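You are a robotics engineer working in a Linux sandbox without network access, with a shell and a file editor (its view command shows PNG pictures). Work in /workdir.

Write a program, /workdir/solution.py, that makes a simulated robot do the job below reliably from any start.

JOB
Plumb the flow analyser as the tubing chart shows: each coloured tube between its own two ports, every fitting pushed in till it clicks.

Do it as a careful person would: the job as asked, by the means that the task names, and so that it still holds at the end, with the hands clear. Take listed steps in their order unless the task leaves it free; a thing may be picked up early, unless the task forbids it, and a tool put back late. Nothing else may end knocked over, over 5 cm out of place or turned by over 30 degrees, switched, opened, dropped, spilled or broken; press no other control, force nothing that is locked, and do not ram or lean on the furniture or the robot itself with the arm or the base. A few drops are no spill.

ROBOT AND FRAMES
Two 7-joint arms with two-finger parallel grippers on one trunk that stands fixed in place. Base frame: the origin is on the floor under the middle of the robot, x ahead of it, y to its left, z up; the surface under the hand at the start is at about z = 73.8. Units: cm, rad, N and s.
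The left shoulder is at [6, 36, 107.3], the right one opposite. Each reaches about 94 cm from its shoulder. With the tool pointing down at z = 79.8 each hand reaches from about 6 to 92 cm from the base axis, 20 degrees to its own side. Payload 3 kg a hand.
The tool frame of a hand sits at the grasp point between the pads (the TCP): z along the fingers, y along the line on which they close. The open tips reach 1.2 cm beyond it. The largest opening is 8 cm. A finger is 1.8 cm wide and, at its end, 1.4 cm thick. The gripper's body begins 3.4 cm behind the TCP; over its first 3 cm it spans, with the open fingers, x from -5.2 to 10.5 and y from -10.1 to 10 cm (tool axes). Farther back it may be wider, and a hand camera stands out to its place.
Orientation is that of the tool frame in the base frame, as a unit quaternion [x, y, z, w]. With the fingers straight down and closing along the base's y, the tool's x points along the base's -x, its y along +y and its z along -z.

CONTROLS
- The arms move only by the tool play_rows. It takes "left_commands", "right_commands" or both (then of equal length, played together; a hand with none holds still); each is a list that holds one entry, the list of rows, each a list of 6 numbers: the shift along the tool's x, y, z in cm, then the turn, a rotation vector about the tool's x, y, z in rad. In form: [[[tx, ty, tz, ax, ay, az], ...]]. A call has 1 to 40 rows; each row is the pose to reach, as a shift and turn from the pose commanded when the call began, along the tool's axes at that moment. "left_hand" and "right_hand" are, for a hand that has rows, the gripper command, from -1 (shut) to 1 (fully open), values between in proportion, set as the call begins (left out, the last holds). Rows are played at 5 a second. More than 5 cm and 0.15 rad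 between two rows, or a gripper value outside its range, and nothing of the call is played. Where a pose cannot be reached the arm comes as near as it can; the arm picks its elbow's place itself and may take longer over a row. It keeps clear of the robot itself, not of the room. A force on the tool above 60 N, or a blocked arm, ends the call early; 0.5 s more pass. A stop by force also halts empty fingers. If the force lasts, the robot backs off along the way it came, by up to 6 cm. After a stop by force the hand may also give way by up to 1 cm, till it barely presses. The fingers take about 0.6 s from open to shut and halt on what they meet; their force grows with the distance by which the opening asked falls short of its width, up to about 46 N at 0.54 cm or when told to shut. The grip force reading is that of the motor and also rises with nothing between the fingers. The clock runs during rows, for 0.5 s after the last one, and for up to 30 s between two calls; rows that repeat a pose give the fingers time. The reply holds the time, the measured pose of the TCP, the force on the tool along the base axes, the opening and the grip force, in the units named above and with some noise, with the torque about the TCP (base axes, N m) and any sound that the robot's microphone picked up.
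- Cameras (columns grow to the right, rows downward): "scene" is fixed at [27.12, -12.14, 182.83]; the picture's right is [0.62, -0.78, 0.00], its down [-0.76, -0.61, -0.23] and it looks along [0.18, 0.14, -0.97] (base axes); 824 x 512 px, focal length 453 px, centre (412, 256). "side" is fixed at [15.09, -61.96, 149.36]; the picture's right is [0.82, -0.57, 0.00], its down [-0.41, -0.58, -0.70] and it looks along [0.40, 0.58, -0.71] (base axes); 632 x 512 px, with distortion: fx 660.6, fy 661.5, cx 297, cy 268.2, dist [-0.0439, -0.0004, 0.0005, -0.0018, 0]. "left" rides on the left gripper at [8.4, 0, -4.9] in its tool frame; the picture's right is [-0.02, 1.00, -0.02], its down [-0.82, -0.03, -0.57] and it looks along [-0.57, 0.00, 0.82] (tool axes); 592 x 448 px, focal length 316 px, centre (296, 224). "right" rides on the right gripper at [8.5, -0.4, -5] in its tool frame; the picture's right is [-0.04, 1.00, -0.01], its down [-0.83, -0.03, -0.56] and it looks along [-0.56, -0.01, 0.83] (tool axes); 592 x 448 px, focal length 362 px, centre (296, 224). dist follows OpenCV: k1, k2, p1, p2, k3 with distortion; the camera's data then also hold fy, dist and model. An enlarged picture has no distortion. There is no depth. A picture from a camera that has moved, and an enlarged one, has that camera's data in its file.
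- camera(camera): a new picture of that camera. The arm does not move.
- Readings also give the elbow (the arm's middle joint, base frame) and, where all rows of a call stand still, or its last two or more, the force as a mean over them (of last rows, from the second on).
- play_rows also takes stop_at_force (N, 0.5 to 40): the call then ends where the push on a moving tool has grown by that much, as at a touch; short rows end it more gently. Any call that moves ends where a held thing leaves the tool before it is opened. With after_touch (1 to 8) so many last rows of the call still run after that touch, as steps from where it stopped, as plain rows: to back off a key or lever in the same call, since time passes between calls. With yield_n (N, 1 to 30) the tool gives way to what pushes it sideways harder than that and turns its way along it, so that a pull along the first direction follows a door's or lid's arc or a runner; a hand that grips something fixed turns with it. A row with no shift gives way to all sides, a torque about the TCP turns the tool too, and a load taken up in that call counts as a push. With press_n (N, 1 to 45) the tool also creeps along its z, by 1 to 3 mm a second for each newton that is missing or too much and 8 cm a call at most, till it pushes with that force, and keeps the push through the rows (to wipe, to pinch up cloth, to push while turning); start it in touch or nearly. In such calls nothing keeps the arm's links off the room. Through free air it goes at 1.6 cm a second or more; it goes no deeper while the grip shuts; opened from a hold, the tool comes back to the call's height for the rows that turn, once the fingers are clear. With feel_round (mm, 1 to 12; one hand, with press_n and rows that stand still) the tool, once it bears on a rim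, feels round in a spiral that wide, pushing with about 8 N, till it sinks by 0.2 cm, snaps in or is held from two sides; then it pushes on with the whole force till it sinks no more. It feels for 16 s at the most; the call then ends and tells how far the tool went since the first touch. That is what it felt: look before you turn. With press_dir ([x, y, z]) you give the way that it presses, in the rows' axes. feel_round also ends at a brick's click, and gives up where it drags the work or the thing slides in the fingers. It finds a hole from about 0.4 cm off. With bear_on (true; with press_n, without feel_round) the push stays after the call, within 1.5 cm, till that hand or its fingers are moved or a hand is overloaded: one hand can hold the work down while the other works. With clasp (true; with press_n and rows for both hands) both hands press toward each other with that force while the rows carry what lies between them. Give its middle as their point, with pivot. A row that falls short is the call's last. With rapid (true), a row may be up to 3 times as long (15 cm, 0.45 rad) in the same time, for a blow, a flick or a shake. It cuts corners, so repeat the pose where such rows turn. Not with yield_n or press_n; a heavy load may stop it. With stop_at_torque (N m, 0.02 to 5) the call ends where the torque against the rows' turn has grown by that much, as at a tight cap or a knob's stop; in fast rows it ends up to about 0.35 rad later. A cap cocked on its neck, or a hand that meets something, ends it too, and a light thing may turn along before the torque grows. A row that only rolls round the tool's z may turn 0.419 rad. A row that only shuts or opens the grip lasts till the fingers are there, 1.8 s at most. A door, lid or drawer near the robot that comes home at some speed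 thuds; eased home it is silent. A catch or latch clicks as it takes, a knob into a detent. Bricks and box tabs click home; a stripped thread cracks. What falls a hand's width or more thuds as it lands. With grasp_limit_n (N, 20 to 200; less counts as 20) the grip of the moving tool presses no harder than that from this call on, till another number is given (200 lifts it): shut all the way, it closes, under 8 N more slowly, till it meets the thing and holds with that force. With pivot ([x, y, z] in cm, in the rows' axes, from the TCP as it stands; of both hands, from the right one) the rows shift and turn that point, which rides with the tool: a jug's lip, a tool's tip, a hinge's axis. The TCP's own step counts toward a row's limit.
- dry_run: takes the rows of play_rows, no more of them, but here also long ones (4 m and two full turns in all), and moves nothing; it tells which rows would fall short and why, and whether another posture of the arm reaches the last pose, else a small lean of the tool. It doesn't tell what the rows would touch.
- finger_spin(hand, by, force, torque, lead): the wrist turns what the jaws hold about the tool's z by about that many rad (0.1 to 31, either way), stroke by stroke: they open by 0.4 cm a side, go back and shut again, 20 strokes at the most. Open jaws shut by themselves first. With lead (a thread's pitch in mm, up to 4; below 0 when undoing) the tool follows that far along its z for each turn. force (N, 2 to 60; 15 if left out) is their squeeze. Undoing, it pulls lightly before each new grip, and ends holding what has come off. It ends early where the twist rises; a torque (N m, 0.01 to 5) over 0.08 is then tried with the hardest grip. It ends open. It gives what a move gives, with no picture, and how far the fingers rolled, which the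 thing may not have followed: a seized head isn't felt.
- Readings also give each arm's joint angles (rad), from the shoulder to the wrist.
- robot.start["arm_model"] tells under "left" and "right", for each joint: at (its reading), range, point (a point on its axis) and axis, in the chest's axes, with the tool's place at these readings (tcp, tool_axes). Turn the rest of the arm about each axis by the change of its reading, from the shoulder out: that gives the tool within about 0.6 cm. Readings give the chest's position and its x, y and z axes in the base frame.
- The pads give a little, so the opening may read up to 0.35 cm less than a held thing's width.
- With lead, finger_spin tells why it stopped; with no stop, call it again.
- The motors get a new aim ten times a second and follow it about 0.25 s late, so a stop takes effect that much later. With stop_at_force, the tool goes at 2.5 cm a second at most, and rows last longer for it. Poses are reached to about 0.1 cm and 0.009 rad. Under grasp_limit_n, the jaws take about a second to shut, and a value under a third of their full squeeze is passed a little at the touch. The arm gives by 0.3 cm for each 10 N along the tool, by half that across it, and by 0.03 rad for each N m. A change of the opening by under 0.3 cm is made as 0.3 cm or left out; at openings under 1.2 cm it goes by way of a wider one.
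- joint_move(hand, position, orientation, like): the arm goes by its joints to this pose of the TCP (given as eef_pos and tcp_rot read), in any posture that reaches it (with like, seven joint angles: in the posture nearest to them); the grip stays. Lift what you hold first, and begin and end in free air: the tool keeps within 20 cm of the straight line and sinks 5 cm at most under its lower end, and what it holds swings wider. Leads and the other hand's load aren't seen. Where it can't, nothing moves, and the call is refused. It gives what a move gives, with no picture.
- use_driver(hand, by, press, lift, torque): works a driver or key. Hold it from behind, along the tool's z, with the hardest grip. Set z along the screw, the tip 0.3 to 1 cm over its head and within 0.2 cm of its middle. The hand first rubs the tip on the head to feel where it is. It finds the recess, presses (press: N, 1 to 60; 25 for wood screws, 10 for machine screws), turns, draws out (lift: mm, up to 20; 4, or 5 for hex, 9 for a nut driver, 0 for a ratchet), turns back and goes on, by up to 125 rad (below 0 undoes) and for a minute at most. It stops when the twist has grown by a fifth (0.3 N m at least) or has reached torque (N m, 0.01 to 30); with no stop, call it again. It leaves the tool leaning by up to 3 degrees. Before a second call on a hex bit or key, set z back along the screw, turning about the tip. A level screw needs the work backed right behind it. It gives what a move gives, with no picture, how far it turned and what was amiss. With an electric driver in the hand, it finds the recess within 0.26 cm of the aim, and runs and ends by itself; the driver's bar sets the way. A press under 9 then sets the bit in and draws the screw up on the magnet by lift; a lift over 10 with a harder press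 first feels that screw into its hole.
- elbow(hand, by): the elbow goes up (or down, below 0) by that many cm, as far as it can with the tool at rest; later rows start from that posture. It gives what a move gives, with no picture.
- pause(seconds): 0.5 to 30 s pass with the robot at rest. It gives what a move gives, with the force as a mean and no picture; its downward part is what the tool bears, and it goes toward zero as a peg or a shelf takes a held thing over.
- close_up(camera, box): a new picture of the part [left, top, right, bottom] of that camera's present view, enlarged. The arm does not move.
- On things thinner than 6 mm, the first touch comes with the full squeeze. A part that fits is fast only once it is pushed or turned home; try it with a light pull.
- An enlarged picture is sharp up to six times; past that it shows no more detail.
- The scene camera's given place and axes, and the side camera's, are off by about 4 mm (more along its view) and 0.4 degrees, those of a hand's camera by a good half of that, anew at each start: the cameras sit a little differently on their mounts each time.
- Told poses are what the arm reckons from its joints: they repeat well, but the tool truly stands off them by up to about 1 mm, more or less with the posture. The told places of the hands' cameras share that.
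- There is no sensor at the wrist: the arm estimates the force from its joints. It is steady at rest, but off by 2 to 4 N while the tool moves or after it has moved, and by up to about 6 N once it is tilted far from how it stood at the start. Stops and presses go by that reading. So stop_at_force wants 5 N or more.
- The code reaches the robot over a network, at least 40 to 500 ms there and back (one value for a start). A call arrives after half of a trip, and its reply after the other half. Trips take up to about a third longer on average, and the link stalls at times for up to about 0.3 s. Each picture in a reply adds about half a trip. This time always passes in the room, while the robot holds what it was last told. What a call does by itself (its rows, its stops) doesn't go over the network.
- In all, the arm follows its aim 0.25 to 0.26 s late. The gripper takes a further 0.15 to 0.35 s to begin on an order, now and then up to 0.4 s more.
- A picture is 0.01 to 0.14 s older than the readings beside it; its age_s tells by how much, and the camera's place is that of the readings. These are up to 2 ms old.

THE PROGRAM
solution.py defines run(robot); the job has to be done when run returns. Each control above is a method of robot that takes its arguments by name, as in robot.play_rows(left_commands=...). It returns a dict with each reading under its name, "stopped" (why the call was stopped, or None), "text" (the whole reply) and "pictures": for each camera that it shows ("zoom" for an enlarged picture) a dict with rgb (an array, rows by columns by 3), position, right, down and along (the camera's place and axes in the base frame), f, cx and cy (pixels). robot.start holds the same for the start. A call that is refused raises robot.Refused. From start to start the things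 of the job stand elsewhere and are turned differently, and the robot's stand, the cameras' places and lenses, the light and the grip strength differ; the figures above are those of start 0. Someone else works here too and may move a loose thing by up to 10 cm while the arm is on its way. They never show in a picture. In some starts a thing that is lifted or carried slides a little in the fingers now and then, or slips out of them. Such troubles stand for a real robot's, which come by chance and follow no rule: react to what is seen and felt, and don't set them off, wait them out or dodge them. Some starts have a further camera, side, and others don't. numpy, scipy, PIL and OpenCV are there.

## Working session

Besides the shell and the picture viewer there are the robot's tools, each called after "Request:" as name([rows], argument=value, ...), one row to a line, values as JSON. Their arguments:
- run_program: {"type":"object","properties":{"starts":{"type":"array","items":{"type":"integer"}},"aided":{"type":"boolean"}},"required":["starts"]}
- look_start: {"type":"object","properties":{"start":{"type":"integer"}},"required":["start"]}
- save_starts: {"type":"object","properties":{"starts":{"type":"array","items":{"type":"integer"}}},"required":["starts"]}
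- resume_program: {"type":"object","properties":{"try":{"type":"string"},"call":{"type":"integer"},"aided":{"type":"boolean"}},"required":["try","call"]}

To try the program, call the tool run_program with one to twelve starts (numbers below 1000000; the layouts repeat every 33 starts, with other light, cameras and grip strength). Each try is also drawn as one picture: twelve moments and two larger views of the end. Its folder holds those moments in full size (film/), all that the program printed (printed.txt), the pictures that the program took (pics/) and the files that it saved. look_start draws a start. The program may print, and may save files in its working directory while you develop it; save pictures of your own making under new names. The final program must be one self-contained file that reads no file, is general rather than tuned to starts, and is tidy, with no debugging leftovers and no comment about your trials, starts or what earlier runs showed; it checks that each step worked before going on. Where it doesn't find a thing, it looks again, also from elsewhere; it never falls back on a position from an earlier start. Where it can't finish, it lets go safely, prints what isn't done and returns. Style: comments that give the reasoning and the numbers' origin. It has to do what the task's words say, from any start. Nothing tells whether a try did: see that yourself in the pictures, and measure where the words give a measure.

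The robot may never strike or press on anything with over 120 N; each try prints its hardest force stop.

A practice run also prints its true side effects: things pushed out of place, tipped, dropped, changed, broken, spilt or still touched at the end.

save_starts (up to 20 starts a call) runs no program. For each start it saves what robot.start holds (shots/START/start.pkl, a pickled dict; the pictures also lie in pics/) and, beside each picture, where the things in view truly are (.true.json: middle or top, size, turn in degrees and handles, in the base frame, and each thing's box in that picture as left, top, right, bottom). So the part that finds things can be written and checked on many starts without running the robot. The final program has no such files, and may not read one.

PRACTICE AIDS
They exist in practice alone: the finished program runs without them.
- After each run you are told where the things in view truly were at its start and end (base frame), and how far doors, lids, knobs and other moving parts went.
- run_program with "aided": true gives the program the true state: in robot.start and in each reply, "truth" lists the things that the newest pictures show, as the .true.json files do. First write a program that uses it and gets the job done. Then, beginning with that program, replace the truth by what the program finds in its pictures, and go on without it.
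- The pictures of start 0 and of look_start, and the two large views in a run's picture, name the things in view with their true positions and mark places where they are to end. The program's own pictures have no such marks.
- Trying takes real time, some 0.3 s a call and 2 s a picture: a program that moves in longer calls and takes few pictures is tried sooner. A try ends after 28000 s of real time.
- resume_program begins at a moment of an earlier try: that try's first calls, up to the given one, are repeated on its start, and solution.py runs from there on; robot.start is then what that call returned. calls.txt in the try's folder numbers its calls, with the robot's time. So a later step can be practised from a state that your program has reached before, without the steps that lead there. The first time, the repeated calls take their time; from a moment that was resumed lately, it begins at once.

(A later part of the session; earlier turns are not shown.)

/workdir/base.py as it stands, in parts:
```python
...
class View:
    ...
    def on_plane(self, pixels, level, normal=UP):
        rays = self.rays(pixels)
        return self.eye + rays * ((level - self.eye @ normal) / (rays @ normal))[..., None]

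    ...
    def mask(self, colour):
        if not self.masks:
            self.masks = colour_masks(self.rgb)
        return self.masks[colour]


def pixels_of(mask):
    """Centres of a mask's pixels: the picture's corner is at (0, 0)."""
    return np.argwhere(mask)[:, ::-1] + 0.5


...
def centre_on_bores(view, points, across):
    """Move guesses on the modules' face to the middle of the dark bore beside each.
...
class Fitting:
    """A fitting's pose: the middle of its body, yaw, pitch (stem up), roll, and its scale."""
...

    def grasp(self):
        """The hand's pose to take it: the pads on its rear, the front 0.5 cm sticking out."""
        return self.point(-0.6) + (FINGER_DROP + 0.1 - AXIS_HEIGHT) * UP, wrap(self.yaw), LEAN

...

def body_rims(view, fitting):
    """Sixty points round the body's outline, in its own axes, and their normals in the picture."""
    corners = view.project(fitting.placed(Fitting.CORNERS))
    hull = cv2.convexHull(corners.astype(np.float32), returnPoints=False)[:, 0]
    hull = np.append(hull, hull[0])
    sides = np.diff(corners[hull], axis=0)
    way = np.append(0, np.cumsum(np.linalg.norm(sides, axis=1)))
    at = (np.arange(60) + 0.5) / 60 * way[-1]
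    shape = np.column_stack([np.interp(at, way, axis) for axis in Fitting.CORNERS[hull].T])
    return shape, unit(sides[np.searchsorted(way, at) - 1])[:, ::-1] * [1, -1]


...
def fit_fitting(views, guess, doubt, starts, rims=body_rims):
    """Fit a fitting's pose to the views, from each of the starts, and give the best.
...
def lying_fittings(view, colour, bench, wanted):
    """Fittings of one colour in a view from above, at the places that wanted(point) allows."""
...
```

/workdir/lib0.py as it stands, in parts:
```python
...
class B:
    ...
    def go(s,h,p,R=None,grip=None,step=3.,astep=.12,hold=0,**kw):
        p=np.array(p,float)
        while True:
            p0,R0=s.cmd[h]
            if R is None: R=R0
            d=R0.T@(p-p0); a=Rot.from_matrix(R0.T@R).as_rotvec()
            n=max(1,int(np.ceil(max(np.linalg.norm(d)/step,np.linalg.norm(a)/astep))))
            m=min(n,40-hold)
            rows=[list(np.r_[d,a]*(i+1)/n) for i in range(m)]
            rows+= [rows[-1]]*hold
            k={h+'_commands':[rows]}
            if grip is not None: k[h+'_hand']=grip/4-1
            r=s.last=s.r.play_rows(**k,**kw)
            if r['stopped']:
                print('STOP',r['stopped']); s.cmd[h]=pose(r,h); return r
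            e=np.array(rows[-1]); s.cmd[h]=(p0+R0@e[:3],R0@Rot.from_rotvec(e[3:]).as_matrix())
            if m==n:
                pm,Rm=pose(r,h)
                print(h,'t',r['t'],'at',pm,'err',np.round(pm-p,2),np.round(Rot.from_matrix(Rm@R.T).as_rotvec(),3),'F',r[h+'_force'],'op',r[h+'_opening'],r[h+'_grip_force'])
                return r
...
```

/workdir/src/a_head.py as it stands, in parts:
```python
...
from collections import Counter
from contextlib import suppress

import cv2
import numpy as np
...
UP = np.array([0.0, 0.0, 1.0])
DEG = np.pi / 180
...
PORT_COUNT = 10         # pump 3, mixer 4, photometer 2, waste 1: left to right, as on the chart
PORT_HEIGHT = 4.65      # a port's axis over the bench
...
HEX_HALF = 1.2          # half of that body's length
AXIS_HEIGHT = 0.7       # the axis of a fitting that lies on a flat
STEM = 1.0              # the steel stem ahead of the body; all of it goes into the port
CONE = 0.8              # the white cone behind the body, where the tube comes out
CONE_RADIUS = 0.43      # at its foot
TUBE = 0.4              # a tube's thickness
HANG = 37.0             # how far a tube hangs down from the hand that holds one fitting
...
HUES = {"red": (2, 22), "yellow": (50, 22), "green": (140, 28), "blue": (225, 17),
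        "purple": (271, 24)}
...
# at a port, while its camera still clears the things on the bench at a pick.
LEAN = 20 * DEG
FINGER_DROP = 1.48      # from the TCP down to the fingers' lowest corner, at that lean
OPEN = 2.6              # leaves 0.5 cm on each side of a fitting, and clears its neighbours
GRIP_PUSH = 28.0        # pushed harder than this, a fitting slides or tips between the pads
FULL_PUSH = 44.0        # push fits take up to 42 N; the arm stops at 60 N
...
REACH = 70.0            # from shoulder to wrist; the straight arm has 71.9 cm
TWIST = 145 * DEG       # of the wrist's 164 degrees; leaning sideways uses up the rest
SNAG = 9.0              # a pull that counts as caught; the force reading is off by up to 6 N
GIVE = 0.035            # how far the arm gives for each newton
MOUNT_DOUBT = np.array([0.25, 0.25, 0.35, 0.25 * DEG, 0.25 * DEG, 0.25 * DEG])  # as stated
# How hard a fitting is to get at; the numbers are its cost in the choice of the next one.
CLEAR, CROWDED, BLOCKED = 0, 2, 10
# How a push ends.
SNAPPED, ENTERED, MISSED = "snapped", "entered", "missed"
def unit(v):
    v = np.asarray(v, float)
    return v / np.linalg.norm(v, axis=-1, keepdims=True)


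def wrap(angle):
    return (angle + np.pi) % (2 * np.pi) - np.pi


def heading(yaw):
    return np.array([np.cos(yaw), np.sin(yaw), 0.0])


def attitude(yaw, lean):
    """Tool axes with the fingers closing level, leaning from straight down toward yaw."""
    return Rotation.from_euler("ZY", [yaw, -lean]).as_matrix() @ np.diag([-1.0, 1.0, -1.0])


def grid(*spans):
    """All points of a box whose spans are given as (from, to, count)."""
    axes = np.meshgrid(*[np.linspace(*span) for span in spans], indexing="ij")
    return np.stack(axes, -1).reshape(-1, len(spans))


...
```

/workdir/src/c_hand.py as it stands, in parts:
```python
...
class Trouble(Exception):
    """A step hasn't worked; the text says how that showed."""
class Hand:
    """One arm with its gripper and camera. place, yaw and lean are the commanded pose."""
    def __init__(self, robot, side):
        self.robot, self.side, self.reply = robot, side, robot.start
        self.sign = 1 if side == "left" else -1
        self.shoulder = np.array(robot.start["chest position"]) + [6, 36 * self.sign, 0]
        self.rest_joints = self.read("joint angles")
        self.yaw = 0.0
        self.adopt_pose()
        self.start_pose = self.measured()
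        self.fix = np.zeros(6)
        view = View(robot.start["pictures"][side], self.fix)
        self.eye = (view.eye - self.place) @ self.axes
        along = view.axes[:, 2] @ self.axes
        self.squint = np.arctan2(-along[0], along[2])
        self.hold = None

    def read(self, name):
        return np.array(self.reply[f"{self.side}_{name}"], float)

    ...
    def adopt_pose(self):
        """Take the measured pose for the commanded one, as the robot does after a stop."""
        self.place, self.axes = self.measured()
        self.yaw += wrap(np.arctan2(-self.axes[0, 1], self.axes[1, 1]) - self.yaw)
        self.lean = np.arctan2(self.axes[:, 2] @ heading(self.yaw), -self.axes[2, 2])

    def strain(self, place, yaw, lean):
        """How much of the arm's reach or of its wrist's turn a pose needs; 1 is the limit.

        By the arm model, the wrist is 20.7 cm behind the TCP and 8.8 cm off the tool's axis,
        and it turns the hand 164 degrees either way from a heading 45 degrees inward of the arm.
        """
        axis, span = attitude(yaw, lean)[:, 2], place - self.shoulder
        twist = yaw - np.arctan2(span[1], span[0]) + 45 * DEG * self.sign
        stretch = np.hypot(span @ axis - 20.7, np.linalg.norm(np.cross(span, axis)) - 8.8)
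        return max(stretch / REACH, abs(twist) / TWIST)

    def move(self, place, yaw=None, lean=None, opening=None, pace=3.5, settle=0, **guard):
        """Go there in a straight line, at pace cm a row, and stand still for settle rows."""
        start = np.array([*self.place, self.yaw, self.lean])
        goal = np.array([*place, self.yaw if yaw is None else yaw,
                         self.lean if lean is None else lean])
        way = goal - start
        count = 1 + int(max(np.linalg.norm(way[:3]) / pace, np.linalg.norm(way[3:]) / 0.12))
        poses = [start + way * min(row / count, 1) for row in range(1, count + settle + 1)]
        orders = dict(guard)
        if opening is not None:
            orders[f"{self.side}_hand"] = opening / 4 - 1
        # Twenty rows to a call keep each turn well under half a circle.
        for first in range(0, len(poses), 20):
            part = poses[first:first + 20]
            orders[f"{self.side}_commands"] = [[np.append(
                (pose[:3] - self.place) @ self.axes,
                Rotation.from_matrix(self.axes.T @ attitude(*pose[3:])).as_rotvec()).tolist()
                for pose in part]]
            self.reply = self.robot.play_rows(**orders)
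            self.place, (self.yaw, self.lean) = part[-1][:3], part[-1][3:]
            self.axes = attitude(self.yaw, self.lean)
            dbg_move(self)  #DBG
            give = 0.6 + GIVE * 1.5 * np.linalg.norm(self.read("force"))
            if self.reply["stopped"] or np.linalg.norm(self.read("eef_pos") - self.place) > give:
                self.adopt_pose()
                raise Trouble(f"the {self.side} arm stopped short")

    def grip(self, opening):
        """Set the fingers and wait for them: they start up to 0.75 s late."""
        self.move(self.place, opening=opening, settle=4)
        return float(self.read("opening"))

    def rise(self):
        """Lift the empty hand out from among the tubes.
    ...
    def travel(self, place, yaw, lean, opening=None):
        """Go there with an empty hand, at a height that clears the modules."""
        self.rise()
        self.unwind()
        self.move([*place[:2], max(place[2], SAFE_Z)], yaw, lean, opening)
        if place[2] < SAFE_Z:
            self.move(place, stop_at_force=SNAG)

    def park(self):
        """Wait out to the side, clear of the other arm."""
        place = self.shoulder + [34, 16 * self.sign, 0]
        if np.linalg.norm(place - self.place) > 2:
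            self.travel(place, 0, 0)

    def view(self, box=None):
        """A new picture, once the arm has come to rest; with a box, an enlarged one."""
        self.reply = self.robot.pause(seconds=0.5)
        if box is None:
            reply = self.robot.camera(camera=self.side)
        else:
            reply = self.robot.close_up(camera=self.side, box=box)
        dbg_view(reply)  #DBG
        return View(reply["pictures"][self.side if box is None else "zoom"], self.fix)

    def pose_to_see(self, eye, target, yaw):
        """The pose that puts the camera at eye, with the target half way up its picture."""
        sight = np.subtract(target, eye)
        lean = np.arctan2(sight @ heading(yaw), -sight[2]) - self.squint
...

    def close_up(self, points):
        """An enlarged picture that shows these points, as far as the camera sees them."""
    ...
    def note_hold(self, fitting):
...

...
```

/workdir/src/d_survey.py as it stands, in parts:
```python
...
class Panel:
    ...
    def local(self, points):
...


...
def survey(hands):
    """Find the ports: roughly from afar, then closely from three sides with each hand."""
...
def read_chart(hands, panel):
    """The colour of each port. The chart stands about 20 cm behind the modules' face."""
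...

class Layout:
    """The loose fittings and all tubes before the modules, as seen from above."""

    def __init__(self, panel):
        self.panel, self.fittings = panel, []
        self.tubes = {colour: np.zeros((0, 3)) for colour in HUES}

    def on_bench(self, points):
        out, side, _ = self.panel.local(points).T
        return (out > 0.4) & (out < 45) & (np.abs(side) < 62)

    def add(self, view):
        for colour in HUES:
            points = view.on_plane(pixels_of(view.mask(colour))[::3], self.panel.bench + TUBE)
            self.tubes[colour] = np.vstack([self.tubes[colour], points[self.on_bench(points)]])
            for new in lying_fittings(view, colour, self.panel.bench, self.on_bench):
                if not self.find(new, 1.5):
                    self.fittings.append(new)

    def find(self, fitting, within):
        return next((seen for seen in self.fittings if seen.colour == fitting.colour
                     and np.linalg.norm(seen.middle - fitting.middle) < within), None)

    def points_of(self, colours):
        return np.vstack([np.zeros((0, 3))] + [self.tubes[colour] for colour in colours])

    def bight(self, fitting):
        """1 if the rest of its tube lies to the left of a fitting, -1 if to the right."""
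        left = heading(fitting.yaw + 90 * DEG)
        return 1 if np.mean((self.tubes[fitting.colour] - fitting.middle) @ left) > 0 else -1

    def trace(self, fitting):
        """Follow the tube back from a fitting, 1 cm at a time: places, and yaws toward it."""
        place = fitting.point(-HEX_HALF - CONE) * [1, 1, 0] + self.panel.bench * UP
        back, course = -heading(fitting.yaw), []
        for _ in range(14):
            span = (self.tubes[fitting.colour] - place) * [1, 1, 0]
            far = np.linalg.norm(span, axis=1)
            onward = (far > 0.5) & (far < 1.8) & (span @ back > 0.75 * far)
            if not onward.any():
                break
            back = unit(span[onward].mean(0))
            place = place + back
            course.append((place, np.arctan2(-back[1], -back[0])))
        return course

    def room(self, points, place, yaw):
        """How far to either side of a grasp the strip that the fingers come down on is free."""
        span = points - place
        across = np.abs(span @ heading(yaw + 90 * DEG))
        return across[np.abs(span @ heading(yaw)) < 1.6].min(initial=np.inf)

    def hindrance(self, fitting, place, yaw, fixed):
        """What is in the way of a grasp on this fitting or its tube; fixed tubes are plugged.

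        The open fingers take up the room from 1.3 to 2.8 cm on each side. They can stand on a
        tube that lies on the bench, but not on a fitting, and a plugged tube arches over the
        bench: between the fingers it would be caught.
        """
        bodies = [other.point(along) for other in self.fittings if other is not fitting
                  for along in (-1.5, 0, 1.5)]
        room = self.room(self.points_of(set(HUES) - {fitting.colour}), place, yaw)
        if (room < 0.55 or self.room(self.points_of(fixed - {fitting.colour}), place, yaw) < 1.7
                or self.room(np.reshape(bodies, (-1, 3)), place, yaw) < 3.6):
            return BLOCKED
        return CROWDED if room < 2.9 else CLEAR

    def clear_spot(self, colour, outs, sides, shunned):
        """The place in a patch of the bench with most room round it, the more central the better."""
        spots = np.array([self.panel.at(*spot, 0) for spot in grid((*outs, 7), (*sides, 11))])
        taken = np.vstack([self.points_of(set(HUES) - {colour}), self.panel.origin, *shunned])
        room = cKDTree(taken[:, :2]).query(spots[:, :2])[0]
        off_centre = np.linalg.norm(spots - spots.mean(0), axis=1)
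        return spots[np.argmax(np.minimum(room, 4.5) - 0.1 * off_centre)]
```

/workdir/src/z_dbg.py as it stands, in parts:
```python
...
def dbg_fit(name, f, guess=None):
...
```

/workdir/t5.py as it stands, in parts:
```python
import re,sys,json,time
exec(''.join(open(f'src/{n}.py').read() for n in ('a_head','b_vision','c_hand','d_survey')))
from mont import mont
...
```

View /workdir/my/a.png

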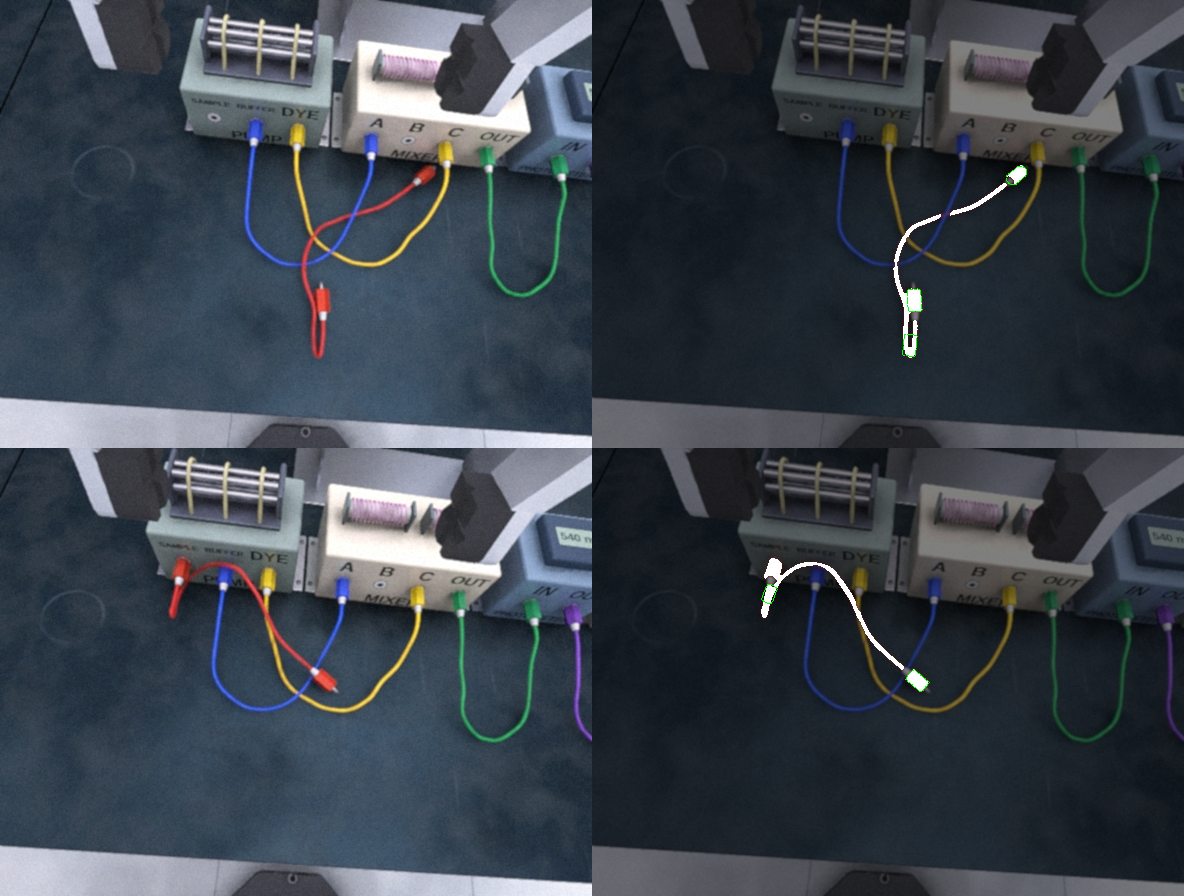

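```bash
cd /workdir && cp -r src src_013 && python3 - <<'E'
import re
def sub(path, old, new, count=1):
    s=open(path).read(); assert s.count(old)>=1, (path, old[:60]); open(path,'w').write(s.replace(old,new,count))
def between(path, a, b, new):
    s=open(path).read(); i=s.index(a); j=s.index(b,i) if b else len(s); open(path,'w').write(s[:i]+new+s[j:])
A,B,C,D,J=[f'src/{n}.py' for n in ('a_head','b_vision','c_hand','d_survey','e_job')]
sub(A,"from contextlib import suppress\n","from contextlib import suppress\nfrom itertools import permutations, product\n")
sub(A,"LEAN = 20 * DEG\nFINGER_DROP = 1.48      # from the TCP down to the fingers' lowest corner, at that lean\n",
      "LEAN = 20 * DEG\nMOST_LEAN = 24 * DEG    # with this the camera is only just above a fitting on the bench\nOVER_AXIS = 0.88        # the TCP over a gripped fitting's axis: the tips clear the bench by 1 mm\n")
sub(A,"GRIP_PUSH = 28.0 ","GRIP_PUSH = 30.0 ")
sub(A,"CLEAR, CROWDED, BLOCKED = 0, 2, 10","CLEAR, CROWDED, BLOCKED = 0, 1, 10")
sub(A,"def grid(*spans):",'''def finger_drop(lean):
    """From the TCP down to the fingers' lowest corner."""
    return 1.25 * np.cos(lean) + 0.9 * abs(np.sin(lean))


def grid(*spans):''')
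s=open(A).read().rstrip('\n')+'\n'; open(A,'w').write(s)
s=open(B).read(); open(B,'w').write('\n\n'+s.strip('\n')+'\n')
between(B,"    def grasp(self):","\n\ndef body_rims",'''    def grasp(self, back=0):
        """The TCP's place to take it: the pads on its rear, the front 0.5 cm sticking out."""
        return self.point(-0.6 - back) - OVER_AXIS * attitude(self.yaw, self.pitch)[:, 2]

    def changed(self, shift=(0, 0, 0), yaw=0, pitch=0, roll=0, scale=0):
        return Fitting(self.colour, self.pose + [*shift, yaw, pitch, roll, scale])
''')
s=open(C).read(); open(C,'w').write('\n\n'+s.strip('\n')+'\n')
sub(C,"        self.hold = None\n","        self.hold = None\n        self.heard_snap = False\n")
between(C,"    def strain(self","    def move(",'''    def twist(self, place, yaw):
        """How far the wrist is turned from mid-range, which is 45 degrees inward of the arm."""
        span = place - self.shoulder
        return yaw - np.arctan2(span[1], span[0]) + 45 * DEG * self.sign

    def facing(self, place, yaw):
        """The same heading, as the angle by which the wrist can turn to it."""
        twist = self.twist(place, yaw)
        return yaw - twist + wrap(twist)

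    def strain(self, place, yaw, lean):
        """How much of the arm's reach or of its wrist's turn a pose needs; 1 is the limit.

        By the arm model, the wrist is 20.7 cm behind the TCP and 8.8 cm off the tool's axis.
        """
        axis, span = attitude(yaw, lean)[:, 2], place - self.shoulder
        stretch = np.hypot(span @ axis - 20.7, np.linalg.norm(np.cross(span, axis)) - 8.8)
        return max(stretch / REACH, abs(self.twist(place, yaw)) / TWIST)

''')
sub(C,"            self.reply = self.robot.play_rows(**orders)\n","            self.reply = self.robot.play_rows(**orders)\n            self.heard_snap |= \"snap\" in self.reply[\"text\"]\n")
sub(C,"        self.reply = self.robot.pause(seconds=0.5)\n","        self.reply = self.robot.pause(seconds=0.5)\n        self.adopt_pose()\n")

between(D,"class Layout:",None,'''class Layout:
    """The loose fittings and all tubes before the modules, as seen from above."""

    def __init__(self, panel):
        self.panel, self.fittings = panel, []
        self.tubes = {colour: np.zeros((0, 3)) for colour in HUES}

    def on_bench(self, points):
        out, side, _ = self.panel.local(points).T
        return (out > 0.4) & (out < 45) & (np.abs(side) < 62)

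    def add(self, view):
        for colour in HUES:
            points = view.on_plane(pixels_of(view.mask(colour))[::3], self.panel.bench + TUBE)
            self.tubes[colour] = np.vstack([self.tubes[colour], points[self.on_bench(points)]])
            for new in lying_fittings(view, colour, self.panel.bench, self.on_bench):
                if not self.find(new, 1.5):
                    self.fittings.append(new)

    def find(self, fitting, within):
        return next((seen for seen in self.ends(fitting.colour)
                     if np.linalg.norm(seen.middle - fitting.middle) < within), None)

    def ends(self, colour):
        return [fitting for fitting in self.fittings if fitting.colour == colour]

    def points_of(self, colours):
        return np.vstack([np.zeros((0, 3))] + [self.tubes[colour] for colour in colours])

    def bight(self, fitting):
        """1 if the rest of its tube lies to the left of a fitting, -1 if to the right."""
        left = heading(fitting.yaw + 90 * DEG)
        return 1 if np.mean((self.tubes[fitting.colour] - fitting.middle) @ left) > 0 else -1

    def trace(self, fitting):
        """Follow the tube back from a fitting's cone, 1 cm at a time: places, and yaws there."""
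        place = fitting.point(-HEX_HALF - CONE) * [1, 1, 0] + self.panel.bench * UP
        back, course = -heading(fitting.yaw), []
        for _ in range(16):
            span = (self.tubes[fitting.colour] - place) * [1, 1, 0]
            far = np.linalg.norm(span, axis=1)
            onward = (far > 0.5) & (far < 1.8) & (span @ back > 0.75 * far)
            if not onward.any():
                break
            back = unit(span[onward].mean(0))
            place = place + back
            course.append((place, np.arctan2(-back[1], -back[0])))
        return course

    def hindrance(self, fitting, place, yaw, colours, fixed=()):
        """How much the tubes of these colours are in the way of a grasp on a fitting or its tube.

        The open fingers take up the room from 1.3 to 2.8 cm on each side. They can stand on a
        tube that lies on the bench, but not on a fitting. A tube that is fixed in a port comes
        down to the bench only 12 cm out, and nearer than that it would catch in the fingers.
        """
        def room(points):
            span = np.reshape(points, (-1, 3)) - place
            across = np.abs(span @ heading(yaw + 90 * DEG))
            return across[np.abs(span @ heading(yaw) - 0.3) < 1.5].min(initial=np.inf)

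        bodies = [other.point(along) for other in self.fittings for along in (-1.2, 0, 1.2)
                  if other is not fitting and other.colour in colours]
        arches = self.points_of(set(fixed) - {fitting.colour})
        free = room(self.points_of(set(colours) - {fitting.colour}))
        if free < 0.55 or room(bodies) < 3.2 or room(
                arches[self.panel.local(arches)[:, 0] < 12]) < 1.7:
            return BLOCKED
        return CROWDED if free < 2.9 else CLEAR

    def clear_spot(self, colour, outs, sides, shunned):
        """The place in a patch of the bench with most room round it, the more central the better."""
        def distances(points):
            return cKDTree(np.vstack([*points, self.panel.origin])[:, :2]).query(spots[:, :2])[0]

        spots = np.array([self.panel.at(*spot, 0) for spot in grid((*outs, 9), (*sides, 15))])
        bodies = [other.middle for other in self.fittings if other.colour != colour]
        room = np.minimum(distances([self.points_of(set(HUES) - {colour}), *shunned]), 4.5)
        room += np.minimum(distances(bodies), 7)
        return spots[np.argmax(room - 0.15 * np.linalg.norm(spots - spots.mean(0), axis=1))]
''')
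E
cat > src/e_job.py <<'E'


# ---------------------------------------------------------------------------------- the job

# Points on the hand that can meet something, in the tool's axes: the open fingers, their knees,
# the body, the block on its front, and the camera.
HAND_SHAPE = np.vstack([grid((-0.9, 0.9, 2), (-2.8, 2.8, 7), (-1, 1.2, 2)),
                        grid((-0.9, 0.9, 2), (-3.9, 3.9, 7), (-3, -1.9, 2)),
                        grid((-2.2, 2.2, 3), (-10.1, 10.1, 15), (-9, -3.4, 3)),
                        grid((-5.2, -3, 2), (-1.6, 1.6, 3), (-7.9, -4.3, 2)),
                        grid((7.2, 10.5, 2), (-2.5, 2.5, 4), (-8.1, -4.8, 2))])


class Job:
    def __init__(self, hands):
        self.hands, self.hand = hands, hands[0]
        self.panel = survey(hands)
        self.colours = read_chart(hands, self.panel)
        self.plugged = set()        # the ports whose fittings have snapped in
        self.refuge = None          # the pose in which to put down what the hand holds
        self.failed_at = []         # where something couldn't be taken
        self.failures = Counter()   # by colour
        self.colour = None          # of the tube being worked on
        dbg("panel", self.panel.origin, self.panel.yaw / DEG, self.colours)  #DBG
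        dbg_save(self)  #DBG

    # -- what is known

    def ports_of(self, colour):
        return [port for port in range(PORT_COUNT) if self.colours[port] == colour]

    def open_ports(self, colour):
        return [port for port in self.ports_of(colour) if port not in self.plugged]

    def way(self, port):
        """1 if a port's partner is to its left, -1 if to its right."""
        return 1 if port == self.ports_of(self.colours[port])[1] else -1

    def failures_at(self, point):
        return sum(np.linalg.norm(place - point) < 2 for place in self.failed_at)

    # -- looking

    def use(self, hand):
        self.hand = hand
        for other in self.hands:
            if other is not hand:
                other.park()

    def within_reach(self, place, yaw, lean):
        """The place, or the nearest to it toward the shoulder that the hand in use reaches."""
        for _ in range(20):
            if self.hand.strain(place, yaw, lean) > 1:
                place = place + unit((self.hand.shoulder - place) * [1, 1, 0])
        return place

    def look(self, eye, target, hands):
        """A view from eye toward target, by the one of these hands that gets there best."""
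        poses = {hand: hand.pose_to_see(eye, target, self.panel.yaw) for hand in hands}
        self.use(min(hands, key=lambda hand: hand.strain(*poses[hand])))
        place, yaw, lean = poses[self.hand]
        self.hand.travel(self.within_reach(place, yaw, lean), yaw, lean, opening=8)
        return self.hand.view()

    def scan(self, colours, sides):
        """Look down from one station after another till the loose fittings are all seen."""
        panel, layout = self.panel, Layout(self.panel)
        stations = [(26, side) for side in sides] + [(16, 0), (20, 36), (20, -36), (34, 8)]
        for out, side in stations:
            layout.add(self.look(panel.at(out, side, 40), panel.at(out - 15, side, 0), self.hands))
            seen = Counter(fitting.colour for fitting in layout.fittings
                           if fitting.match > 0.8 or not self.failures_at(fitting.middle))
            if all(seen[colour] >= len(self.open_ports(colour)) for colour in colours):
                break
        dbg("scan", [(f.colour[0], *panel.local(f.middle)[:2].round().astype(int).tolist(), round((f.yaw - panel.yaw) / DEG)) for f in layout.fittings])  #DBG
        return layout

    # -- choosing

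    def fits(self, place, yaw, lean):
        """Whether the hand in this pose clears the modules and the plugged fittings."""
        out, side, up = self.panel.local(place + HAND_SHAPE @ attitude(yaw, lean).T).T
        beside = np.abs(side[:, None] - self.panel.sides[list(self.plugged)]).min(1, initial=9)
        on_fitting = (out < 2 * HEX_HALF + 0.4) & (beside < 1.3) & (up < PORT_HEIGHT + 1.1)
        return not np.any(on_fitting | (out < 0.4) & (up < 14))

    def hindrance(self, layout, fitting, hand, pose):
        if hand.strain(*pose) > 1:
            return 3 * BLOCKED
        if not self.fits(*pose):
            return BLOCKED
        return layout.hindrance(fitting, *pose[:2], HUES, [self.colours[p] for p in self.plugged])

    def easiest_grasp(self, layout, fitting, hand, lying=None):
        """The cost and the pose of the best way to take a fitting, as it lies or would lie.

        Where room is short, the hand can lean more or less, grip farther back, or come a little
        askew, which the closing fingers put right.
        """
        options = []
        for askew, tilt, back in product((0, 8, -8, 16, -16), (0, 4, -8), (0, 0.4)):
            turned = (lying or fitting).changed(yaw=askew * DEG)
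            place = turned.grasp(back)
            pose = (place, hand.facing(place, turned.yaw),
                    min(LEAN + turned.pitch + tilt * DEG, MOST_LEAN))
            effort = abs(askew) / 7 + abs(tilt) / 8 + 3 * back
            options.append((effort + self.hindrance(layout, fitting, hand, pose), pose))
            if options[0][0] <= CROWDED:
                break
        return min(options, key=lambda option: option[0])

    def covered(self, fitting, colour):
        """The cost of taking a fitting once the tube of this colour is plugged.

        That tube's arch is about half an ellipse, 34 cm long, between its two cones.
        """
        left, right = self.panel.sides[self.ports_of(colour)]
        half, turn = (left - right) / 2, np.linspace(0, np.pi, 40)
        depth = np.sqrt(max(2 * (34 / np.pi) ** 2 - half ** 2, 0))
        arch = np.column_stack([2 * HEX_HALF + CONE + depth * np.sin(turn),
                                right + half * (1 + np.cos(turn))])
        gap = np.linalg.norm(arch - self.panel.local(fitting.middle)[:2], axis=1).min()
        return np.interp(gap, (2, 4.5, 12), (BLOCKED, CROWDED, CLEAR))

    def next_colour(self, layout, colours):
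        """The first tube of the order in which the tubes get least in each other's way."""
        # What each other tube costs a fitting while that still lies there, and once plugged.
        costs = {(fitting, other): (layout.hindrance(fitting, fitting.grasp(), fitting.yaw, [other]),
                                    self.covered(fitting, other))
                 for fitting in layout.fittings for other in HUES}

        def total(order):
            cost = 0
            for turn, colour in enumerate(order):
                ends = [sum(costs[fitting, other][other not in order[turn:]]
                            for other in HUES if other != colour)
                        + 2 * self.failures_at(fitting.middle) for fitting in layout.ends(colour)]
                # One end is enough. Wide arches are shallow, so they had better lie lowest.
                cost += min(ends, default=BLOCKED * (turn == 0)) + 0.2 * sum(ends)
                cost += 0.1 * turn * np.ptp(self.panel.sides[self.ports_of(colour)])
            return cost

        dbg("order", *(lambda o: ([c[0] for c in o], total(o)))(min(permutations(colours), key=total)))  #DBG
        return min(permutations(colours), key=total)[0]

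    def choose(self, layout):
        """The end of the tube to take, its port, and the hand for it.

        The left end goes to the left port, so that the tube keeps the bend it has.
        """
        options = []
        for fitting, hand in product(layout.ends(self.colour), self.hands):
            port = self.open_ports(self.colour)[-1 if layout.bight(fitting) > 0 else 0]
            cost, pose = self.easiest_grasp(layout, fitting, hand)
            to_plug = hand.strain(self.panel.ports[port], self.panel.yaw, LEAN)
            cost += 3 * max(hand.strain(*pose), to_plug) + 7 * (to_plug > 1)
            cost += 4 * self.failures_at(fitting.middle) + 3 * (fitting.match < 0.7)
            options.append((cost, fitting, port, hand))
        dbg("options", np.array([option[0] for option in options]))  #DBG
        return min(options, key=lambda option: option[0])[1:]

    def spot_beside(self, layout, side, way):
        """Where the tube's free end is to lie once its other end is at this side: far enough out
        for the hand to fit before the modules, and near enough to leave the tube slack."""
        return layout.clear_spot(self.colour, (13, 21), (side + 7 * way, side + 19 * way),
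                                 self.failed_at)

    def resting_pose(self, layout, side):
        """The hand's pose to lay a fitting on a clear place near this side; or, if the other end
        is plugged, where the tube lets it rest."""
        spot, yaw = layout.clear_spot(self.colour, (10, 18), (side - 7, side + 7), self.failed_at), 0
        for port in self.plugged.intersection(self.ports_of(self.colour)):
            spot = self.spot_beside(layout, self.panel.sides[port], self.way(port))
            yaw = self.way(port) * 40 * DEG
        return spot + (finger_drop(LEAN) + 0.2) * UP, self.panel.yaw + yaw, LEAN

    # -- taking and putting down

    def lower(self, place):
        """Go down to the place, or till the fingers rest lightly on something: gives the lack."""
        hand, rest = self.hand, self.hand.read("force")[2]
        with suppress(Trouble):
            if hand.place[2] > place[2] + 1.5:
                hand.move(place + 1.5 * UP, stop_at_force=SNAG)
            hand.move(place, pace=0.2, stop_at_force=SNAG)
        if hand.read("force")[2] - rest > 4:
            hand.move([*hand.place[:2], hand.read("eef_pos")[2] + 0.03])
        return hand.read("eef_pos")[2] - place[2]

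    def locate(self, top, fitting):
        """Fix a fitting's pose with a second, slanting view. It may lie on other tubes, and is
        then nearer to the first view's eye, and smaller, than it seemed."""
        views, sight, best = [top, self.hand.view()], top.eye - fitting.middle, None
        for height in (0, 0.8, 1.6, 2.4, 3.2, 4):
            guess = fitting.changed(sight * height / sight[2], scale=-height / sight[2])
            found = fit_fitting(views, guess, [0.5, 0.5, 0.5, 0.2, 0.2, 0.3, 0.04],
                                [guess, guess.changed((0, 0, 0.4), roll=0.4)])
            best = found if best is None or found.match > best.match else best
            if best.match > 0.75:
                break
        dbg_fit("two", best)  #DBG
        if best.match < 0.5:
            raise Trouble("the fitting isn't where it was seen")
        return best

    def take_fitting(self, layout, top, fitting):
        hand = self.hand
        _, (place, yaw, lean) = self.easiest_grasp(layout, fitting, hand)
        hand.travel(place + 6 * UP, yaw, lean, opening=OPEN)
        lying = self.locate(top, fitting)
        cost, (place, yaw, lean) = self.easiest_grasp(layout, fitting, hand, lying)
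        if cost >= BLOCKED:
            raise Trouble("there is no room to take the fitting")
        # Beside another tube the pads stay above that, so as not to pinch it too.
        crowded = layout.hindrance(fitting, place, yaw, HUES) == CROWDED
        place[2] = max(place[2], self.panel.bench + finger_drop(lean) + TUBE * crowded)
        hand.move(place + 4 * UP, yaw, lean, stop_at_force=SNAG)
        short = self.lower(place)
        if short > 0.45:
            raise Trouble("the fingers came down on something")
        self.refuge = (hand.place, yaw, lean)
        width = hand.grip(0) / lying.scale
        dbg("grasp", width, "short", short, "cost", cost, "lean", lean / DEG, "askew", wrap(yaw - lying.yaw) / DEG, hand.read("force"), hand.read("grip_force"), hand.read("joint angles"))  #DBG
        # The pads give, so the opening reads 1.3 across the flats and 1.5 across the corners.
        if not 1.2 < width < 1.62:
            raise Trouble("the fingers didn't close on the fitting alone")
        hand.note_hold(lying.changed(yaw=yaw - lying.yaw))

    def shift_clear(self, layout, fitting):
        """Shift a fitting that can't be taken where it lies, by its tube or by any grip on it.

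        The shift is the least that frees it, since a tube that is folded back keeps the bend.
        """
        hand, panel, grasps = self.hand, self.panel, []
        body = (fitting.middle - AXIS_HEIGHT * UP, fitting.yaw)
        for behind, (point, toward) in enumerate([body] + layout.trace(fitting)[1:]):
            for askew, lean in product((0, 15, -15, 30, -30), (0, LEAN)):
                pose = (point + finger_drop(lean) * UP,
                        panel.yaw + wrap(2 * (toward - panel.yaw)) / 2 + askew * DEG, lean)
                hindrance = self.hindrance(layout, fitting, hand, pose)
                if hindrance < BLOCKED:
                    grasps.append((behind + abs(askew) / 8 + lean + 6 * hindrance
                                   + 3 * self.failures_at(point), pose))
        if not grasps:
            raise Trouble("there is no room to take the fitting or its tube")
        cost, (place, yaw, lean) = min(grasps, key=lambda grasp: grasp[0])

        def promise(shift):
            # It won't follow exactly, so the places round the aim count too.
            costs = [self.easiest_grasp(layout, fitting, hand, fitting.changed(shift + off))[0]
                     for off in (*panel.axes[:2], *-panel.axes[:2])]
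            out = panel.local(fitting.middle + shift)[0]
            return np.mean(costs) + 0.3 * np.linalg.norm(shift) + 0.35 * max(15 - out, out - 22, 0)

        shift = min((far * heading(panel.yaw + turn * 30 * DEG) for far in (3, 5, 7)
                     for turn in range(12)), key=promise)
        dbg("shift", cost, panel.local(place), yaw / DEG, lean / DEG, "by", panel.axes @ shift, promise(shift))  #DBG
        self.failed_at.append(place)
        hand.travel(place + 3 * UP, yaw, lean, opening=OPEN)
        self.lower(place - 0.15 * UP)
        self.refuge = (hand.place + 0.1 * UP, yaw, lean)
        width = hand.grip(0, grasp_limit_n=20)
        dbg("tube", width, hand.read("eef_pos") - place)  #DBG
        if width < 0.05:
            raise Trouble("the fingers didn't close on the tube")
        hand.move(hand.place + 2 * UP, stop_at_force=SNAG)
        hand.move(hand.place + shift, stop_at_force=SNAG)
        self.refuge = (self.refuge[0] + shift, yaw, lean)

    def put_down(self):
        """Lay what the hand holds on the bench, from above, and lift the hand."""
        hand = self.hand
        if self.refuge and hand.read("opening") > 0.05:
            place, yaw, lean = self.refuge
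            place = self.within_reach(place, yaw, lean)
            with suppress(Trouble):
                if np.linalg.norm((place - hand.place)[:2]) > 2:
                    high = max(hand.place[2], self.panel.bench + 9)
                    hand.move([*hand.place[:2], high], stop_at_force=SNAG)
                    hand.move([*place[:2], high], yaw, lean, stop_at_force=SNAG)
            self.lower(np.array([*hand.place[:2], place[2]]))
        if self.refuge:
            hand.grip(OPEN, grasp_limit_n=200)
        self.refuge = None
        hand.rise()

    def carry_tube(self, layout, side, way):
        """Hoist the tube till it hangs free of the others, and lay it down toward this side.

        It hangs 6.5 cm behind the hand, and its free end stays where it first touches the bench.
        """
        hand, panel = self.hand, self.panel
        lean = hand.lean - hand.held().pitch
        top = panel.at(14, panel.local(hand.place)[1], HANG + 7)
        hand.move(self.within_reach(top, panel.yaw, lean), panel.yaw, lean, stop_at_force=SNAG)
        spot = self.spot_beside(layout, side, way)
        dbg("spot", panel.local(spot))  #DBG
        over = self.within_reach(spot + 6.5 * panel.ahead + (HANG + 7) * UP, panel.yaw, lean)
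        hand.move(over, pace=1.5, settle=8)
        self.failed_at.append(spot)
        self.refuge = self.resting_pose(layout, side)
        self.failed_at.pop()
        hand.move(over - 13 * UP, pace=1.5)
        hand.move(panel.at(9, side + 4 * way, 16), pace=1.5)

    # -- plugging

    def see_held(self, *also):
        """Measure how the fitting sits in the fingers: it may have slid, rolled or tipped."""
        hand, guess = self.hand, self.hand.held()
        view = hand.close_up(np.vstack([guess.middle + grid(*[(-1.3, 1.3, 2)] * 3), *also]))
        starts = [guess.changed(pitch=pitch, roll=roll) for pitch in (0, -0.3, 0.3)
                  for roll in (0, 30 * DEG)]
        fitting = fit_fitting([view], guess, [0.3, 0.3, 0.3, 0.02, 0.3, 1, 0.01], starts, tail_rims)
        dbg_fit("held", fitting, guess)  #DBG
        if fitting.match < 0.55:
            raise Trouble("the fitting isn't seen to sit well in the fingers")
        hand.note_hold(fitting)
        return view

    def line_up(self, port, offset):
        """Bring the stem before the port. Gives the TCP's place with the fitting home.

        Fitting and port are seen in one picture, so the errors of arm and camera cancel. The
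        hand stands off to the side that the tube bends to, where that doesn't hide the port.
        """
        hand, panel, aim = self.hand, self.panel, self.panel.ports[port]
        hand.move(panel.at(9, panel.sides[port] + 2.5 * self.way(port), PORT_HEIGHT + 6.5),
                  panel.yaw, LEAN, stop_at_force=SNAG)
        view = self.see_held(aim + grid((0, 0, 1), (-1.2, 1.2, 2), (-1.2, 1.2, 2)))
        (seen,), (clarity,) = centre_on_bores(view, aim[None], panel.left)
        dbg("port", port, (panel.axes @ (seen - aim))[1:], clarity)  #DBG
        if clarity > 0.45:
            aim = seen
        held = hand.held()
        yaw, lean = hand.yaw + wrap(panel.yaw - held.yaw), hand.lean - held.pitch
        home = aim + offset - hand.held(np.zeros(3), attitude(yaw, lean)).point(HEX_HALF)
        # The pads' front corner is 1.3 cm ahead of the TCP; half the stem has to go in at least.
        if not -24 * DEG < held.pitch < 18 * DEG or panel.local(home)[0] < 1.3 - STEM / 2:
            raise Trouble("the fitting has slid too far in the fingers")
        hand.move(home - 3 * panel.ahead, yaw, lean, stop_at_force=SNAG)
        hand.move(home - (STEM + 0.5) * panel.ahead, pace=0.5, settle=3)
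        return home

    def push(self, home, limit):
        """Push along the port's axis in steps of 2 mm. Gives SNAPPED, ENTERED or MISSED.

        The arm gives sideways under the load, and a cocked fitting jams: so each step steers
        back to the axis, yielding a little to a side force, and a stiff one is wiggled.
        """
        hand, panel = self.hand, self.panel
        rest, touch, wiggles = hand.read("force"), None, 0
        hand.heard_snap = False
        log = []  #DBG
        # The jolt of a stiff fitting that goes home can stop the arm.
        with suppress(Trouble):
            while not hand.heard_snap:
                force, off = hand.read("force") - rest, hand.read("eef_pos") - home
                push, depth = -force @ panel.ahead, off @ panel.ahead
                if push > 3 or depth > -.6: log.append(f"{depth:.2f}:{push:.0f}")  #DBG
                if touch is None and push > 4:
                    touch = (push, depth)
                # In the bore, 10 N more take the stem about 0.25 cm on; on the face it stands.
                if touch and push > touch[0] + 10 and depth < touch[1] + 0.07 and limit < FULL_PUSH:
                    dbg("push MISSED", " ".join(log))  #DBG
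                    return MISSED
                if depth > 0.3 or wiggles > 12:
                    dbg("push ENTERED", " ".join(log), "|", panel.axes @ off, panel.axes @ force)  #DBG
                    return ENTERED
                off -= 0.025 * force * (push > 4)
                if push > 22:
                    wiggles += 1
                    off -= 0.12 * heading(wiggles * 60 * DEG)[:2] @ panel.axes[1:]
                steer = 0.8 * (off - (off @ panel.ahead) * panel.ahead)
                hand.move(hand.place + 0.2 * (push < limit) * panel.ahead - steer)
            # The snap comes up to 2 mm before the stop.
            hand.move(hand.place + 0.25 * panel.ahead)
        dbg("push", hand.heard_snap, " ".join(log), "|", panel.axes @ (hand.read("eef_pos") - home), panel.axes @ (hand.read("force") - rest), hand.read("opening"))  #DBG
        return SNAPPED if hand.heard_snap else ENTERED

    def let_go(self):
        """Take the push off, so that the arm doesn't spring forward, and open the fingers."""
        self.hand.move(self.hand.read("eef_pos"))
        self.hand.grip(OPEN)

    def seat(self, port):
        """Push a fitting that sticks in its port home by its rear face, the fingers closed
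        loosely round the cone: this doesn't hang on the pads' friction."""
        hand, panel = self.hand, self.panel
        home = panel.ports[port] + OVER_AXIS * UP - (2 * HEX_HALF + 1.25) * panel.ahead
        hand.move(home - (STEM + 0.3) * panel.ahead, panel.yaw, LEAN, stop_at_force=SNAG)
        hand.grip(2 * CONE_RADIUS + 0.14)
        snapped = self.push(home, FULL_PUSH) == SNAPPED
        self.let_go()
        return snapped

    def plug(self, port):
        """Push the held fitting home. The bore takes a stem that is up to about 0.12 cm off, so
        after a miss the aim moves by a little more than that."""
        hand, panel = self.hand, self.panel
        for offset in 0.15 * np.array([0 * UP, UP, -UP, panel.left, -panel.left]):
            outcome = self.push(self.line_up(port, offset), GRIP_PUSH)
            if outcome != MISSED:
                scale = hand.held().scale
                self.let_go()
                if outcome == SNAPPED or self.seat(port):
                    self.plugged.add(port)
                    self.refuge = None
                    return
                # The fingers are just behind the body now: take it again, to pull it out.
                hand.move(hand.place + 1.85 * panel.ahead, stop_at_force=SNAG)
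                if hand.grip(0) < 1.1:
                    raise Trouble("the fitting has fallen out of its port")
                middle = hand.place + 0.6 * panel.ahead - OVER_AXIS * UP
                hand.note_hold(Fitting(self.colour, [*middle, panel.yaw, 0, 0, scale]))
            hand.move(hand.read("eef_pos") - 3 * panel.ahead, pace=0.5)
        raise Trouble("the fitting didn't snap in")

    def inspect(self, port):
        """Whether a fitting has snapped into the port and is seen there, with no gap to the face.
        One that merely sticks in the port is pushed home."""
        panel = self.panel
        middle = panel.ports[port] - HEX_HALF * panel.ahead
        guess = Fitting(self.colours[port], [*middle, panel.yaw, 0, 0, 1])
        sticks = False
        for side in (0, 6, -6):
            view = self.look(middle + np.array([11, side, 20]) @ panel.axes, middle, self.hands)
            seen = fit_fitting([view], guess, [0.5, 0.1, 0.05, 0.03, 0.03, 1, 0.04],
                               [guess, guess.changed(roll=30 * DEG)])
            dbg("inspect", port, seen.match, panel.local(seen.point(HEX_HALF))[0], seen.scale)  #DBG
            if seen.match > 0.45:
                if port in self.plugged and panel.local(seen.point(HEX_HALF))[0] < 0.3:
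                    return True
                sticks = True
        self.plugged.discard(port)
        if sticks:
            self.hand.travel(guess.point(-4) + OVER_AXIS * UP, panel.yaw, LEAN, opening=OPEN)
            if self.seat(port):
                self.plugged.add(port)
        return False

    # -- the whole

    def step(self, colours):
        """Plug one fitting, or else bring one to where that can be done."""
        panel = self.panel
        begun = [colour for colour in colours if len(self.open_ports(colour)) == 1]
        self.colour = (begun or colours)[0]
        if begun:
            layout = self.scan(begun[:1], [panel.sides[self.ports_of(self.colour)].mean()])
        else:
            layout = self.scan(colours, [22, -22])
            self.colour = self.next_colour(layout, colours)
        if not layout.ends(self.colour):
            for port in self.open_ports(self.colour):
                self.inspect(port)
            raise Trouble("no loose fitting is seen")
        fitting, port, hand = self.choose(layout)
        dbg("==", fitting.colour, port, hand.side, "t", max(h.reply["t"] for h in self.hands))  #DBG
        tried = self.failures_at(fitting.middle)
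        self.failed_at.append(fitting.middle)
        top = self.look(fitting.middle + 26 * UP - 7 * panel.ahead,
                        fitting.middle + 3 * panel.ahead, [hand])
        close = Layout(panel)
        close.add(top)
        fitting = close.find(fitting, 2.5)
        if not fitting:
            raise Trouble("the fitting isn't where it was seen")
        if tried >= 2 or self.easiest_grasp(close, fitting, hand)[0] >= BLOCKED:
            dbg("blocked", self.easiest_grasp(close, fitting, hand)[0], tried)  #DBG
            if begun or tried:
                self.shift_clear(close, fitting)
            return
        self.take_fitting(close, top, fitting)
        hand.move([*hand.place[:2], panel.bench + 11], stop_at_force=SNAG)
        # If the port is out of this hand's reach, the fitting is laid down between the arms.
        reaches = hand.strain(panel.ports[port], panel.yaw, LEAN) <= 1
        side = panel.sides[port] if reaches else -panel.origin[1]
        if not begun:
            self.carry_tube(layout, side, self.way(port))
        elif not reaches:
            self.refuge = self.resting_pose(layout, side)
        self.failed_at.pop()
        if reaches:
            self.plug(port)

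    def finish(self):
        """Work till all is plugged and seen to be so. Gives the colours that are not."""
        for _ in range(PATIENCE * PORT_COUNT):
            hopeful = [colour for colour in HUES if self.failures[colour] < PATIENCE]
            colours = [colour for colour in hopeful if self.open_ports(colour)]
            try:
                self.put_down()
                dbg_save(self)  #DBG
                if colours:
                    self.step(colours)
                    continue
                for port in sorted(self.plugged):
                    self.colour = self.colours[port]
                    if self.colour in hopeful and not self.inspect(port):
                        raise Trouble("a fitting wasn't home")
                break
            except Trouble as trouble:
                print(f"{self.colour} tube: {trouble}")
                dbg("TROUBLE", self.colour, str(trouble)[:60])  #DBG
                self.failures[self.colour] += 1
        return [colour for colour in HUES if self.open_ports(colour) or colour not in hopeful]


def run(robot):
    hands = [Hand(robot, "left"), Hand(robot, "right")]
    try:
        undone = Job(hands).finish()
        print(f"Not done: the {', '.join(undone)} tube." if undone else "All ten fittings are home.")
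    except Trouble as trouble:
        print(f"No tube is plumbed: {trouble}.")
    for hand in hands:
        with suppress(Trouble):
            hand.park()
E
python3 - <<'E'
def sub(path, old, new, count=1):
    s=open(path).read(); assert s.count(old)>=1, (path, old[:60]); open(path,'w').write(s.replace(old,new,count))
sub('/workdir/src/a_head.py',"GIVE = 0.035 ","PATIENCE = 10           # failures after which a tube is given up\nGIVE = 0.035 ")
sub('/workdir/src/c_hand.py',"    def grip(self, opening):","    def grip(self, opening, **limit):")
sub('/workdir/src/c_hand.py',"opening=opening, settle=4)","opening=opening, settle=4, **limit)")
E
```

```text
(no output)
```

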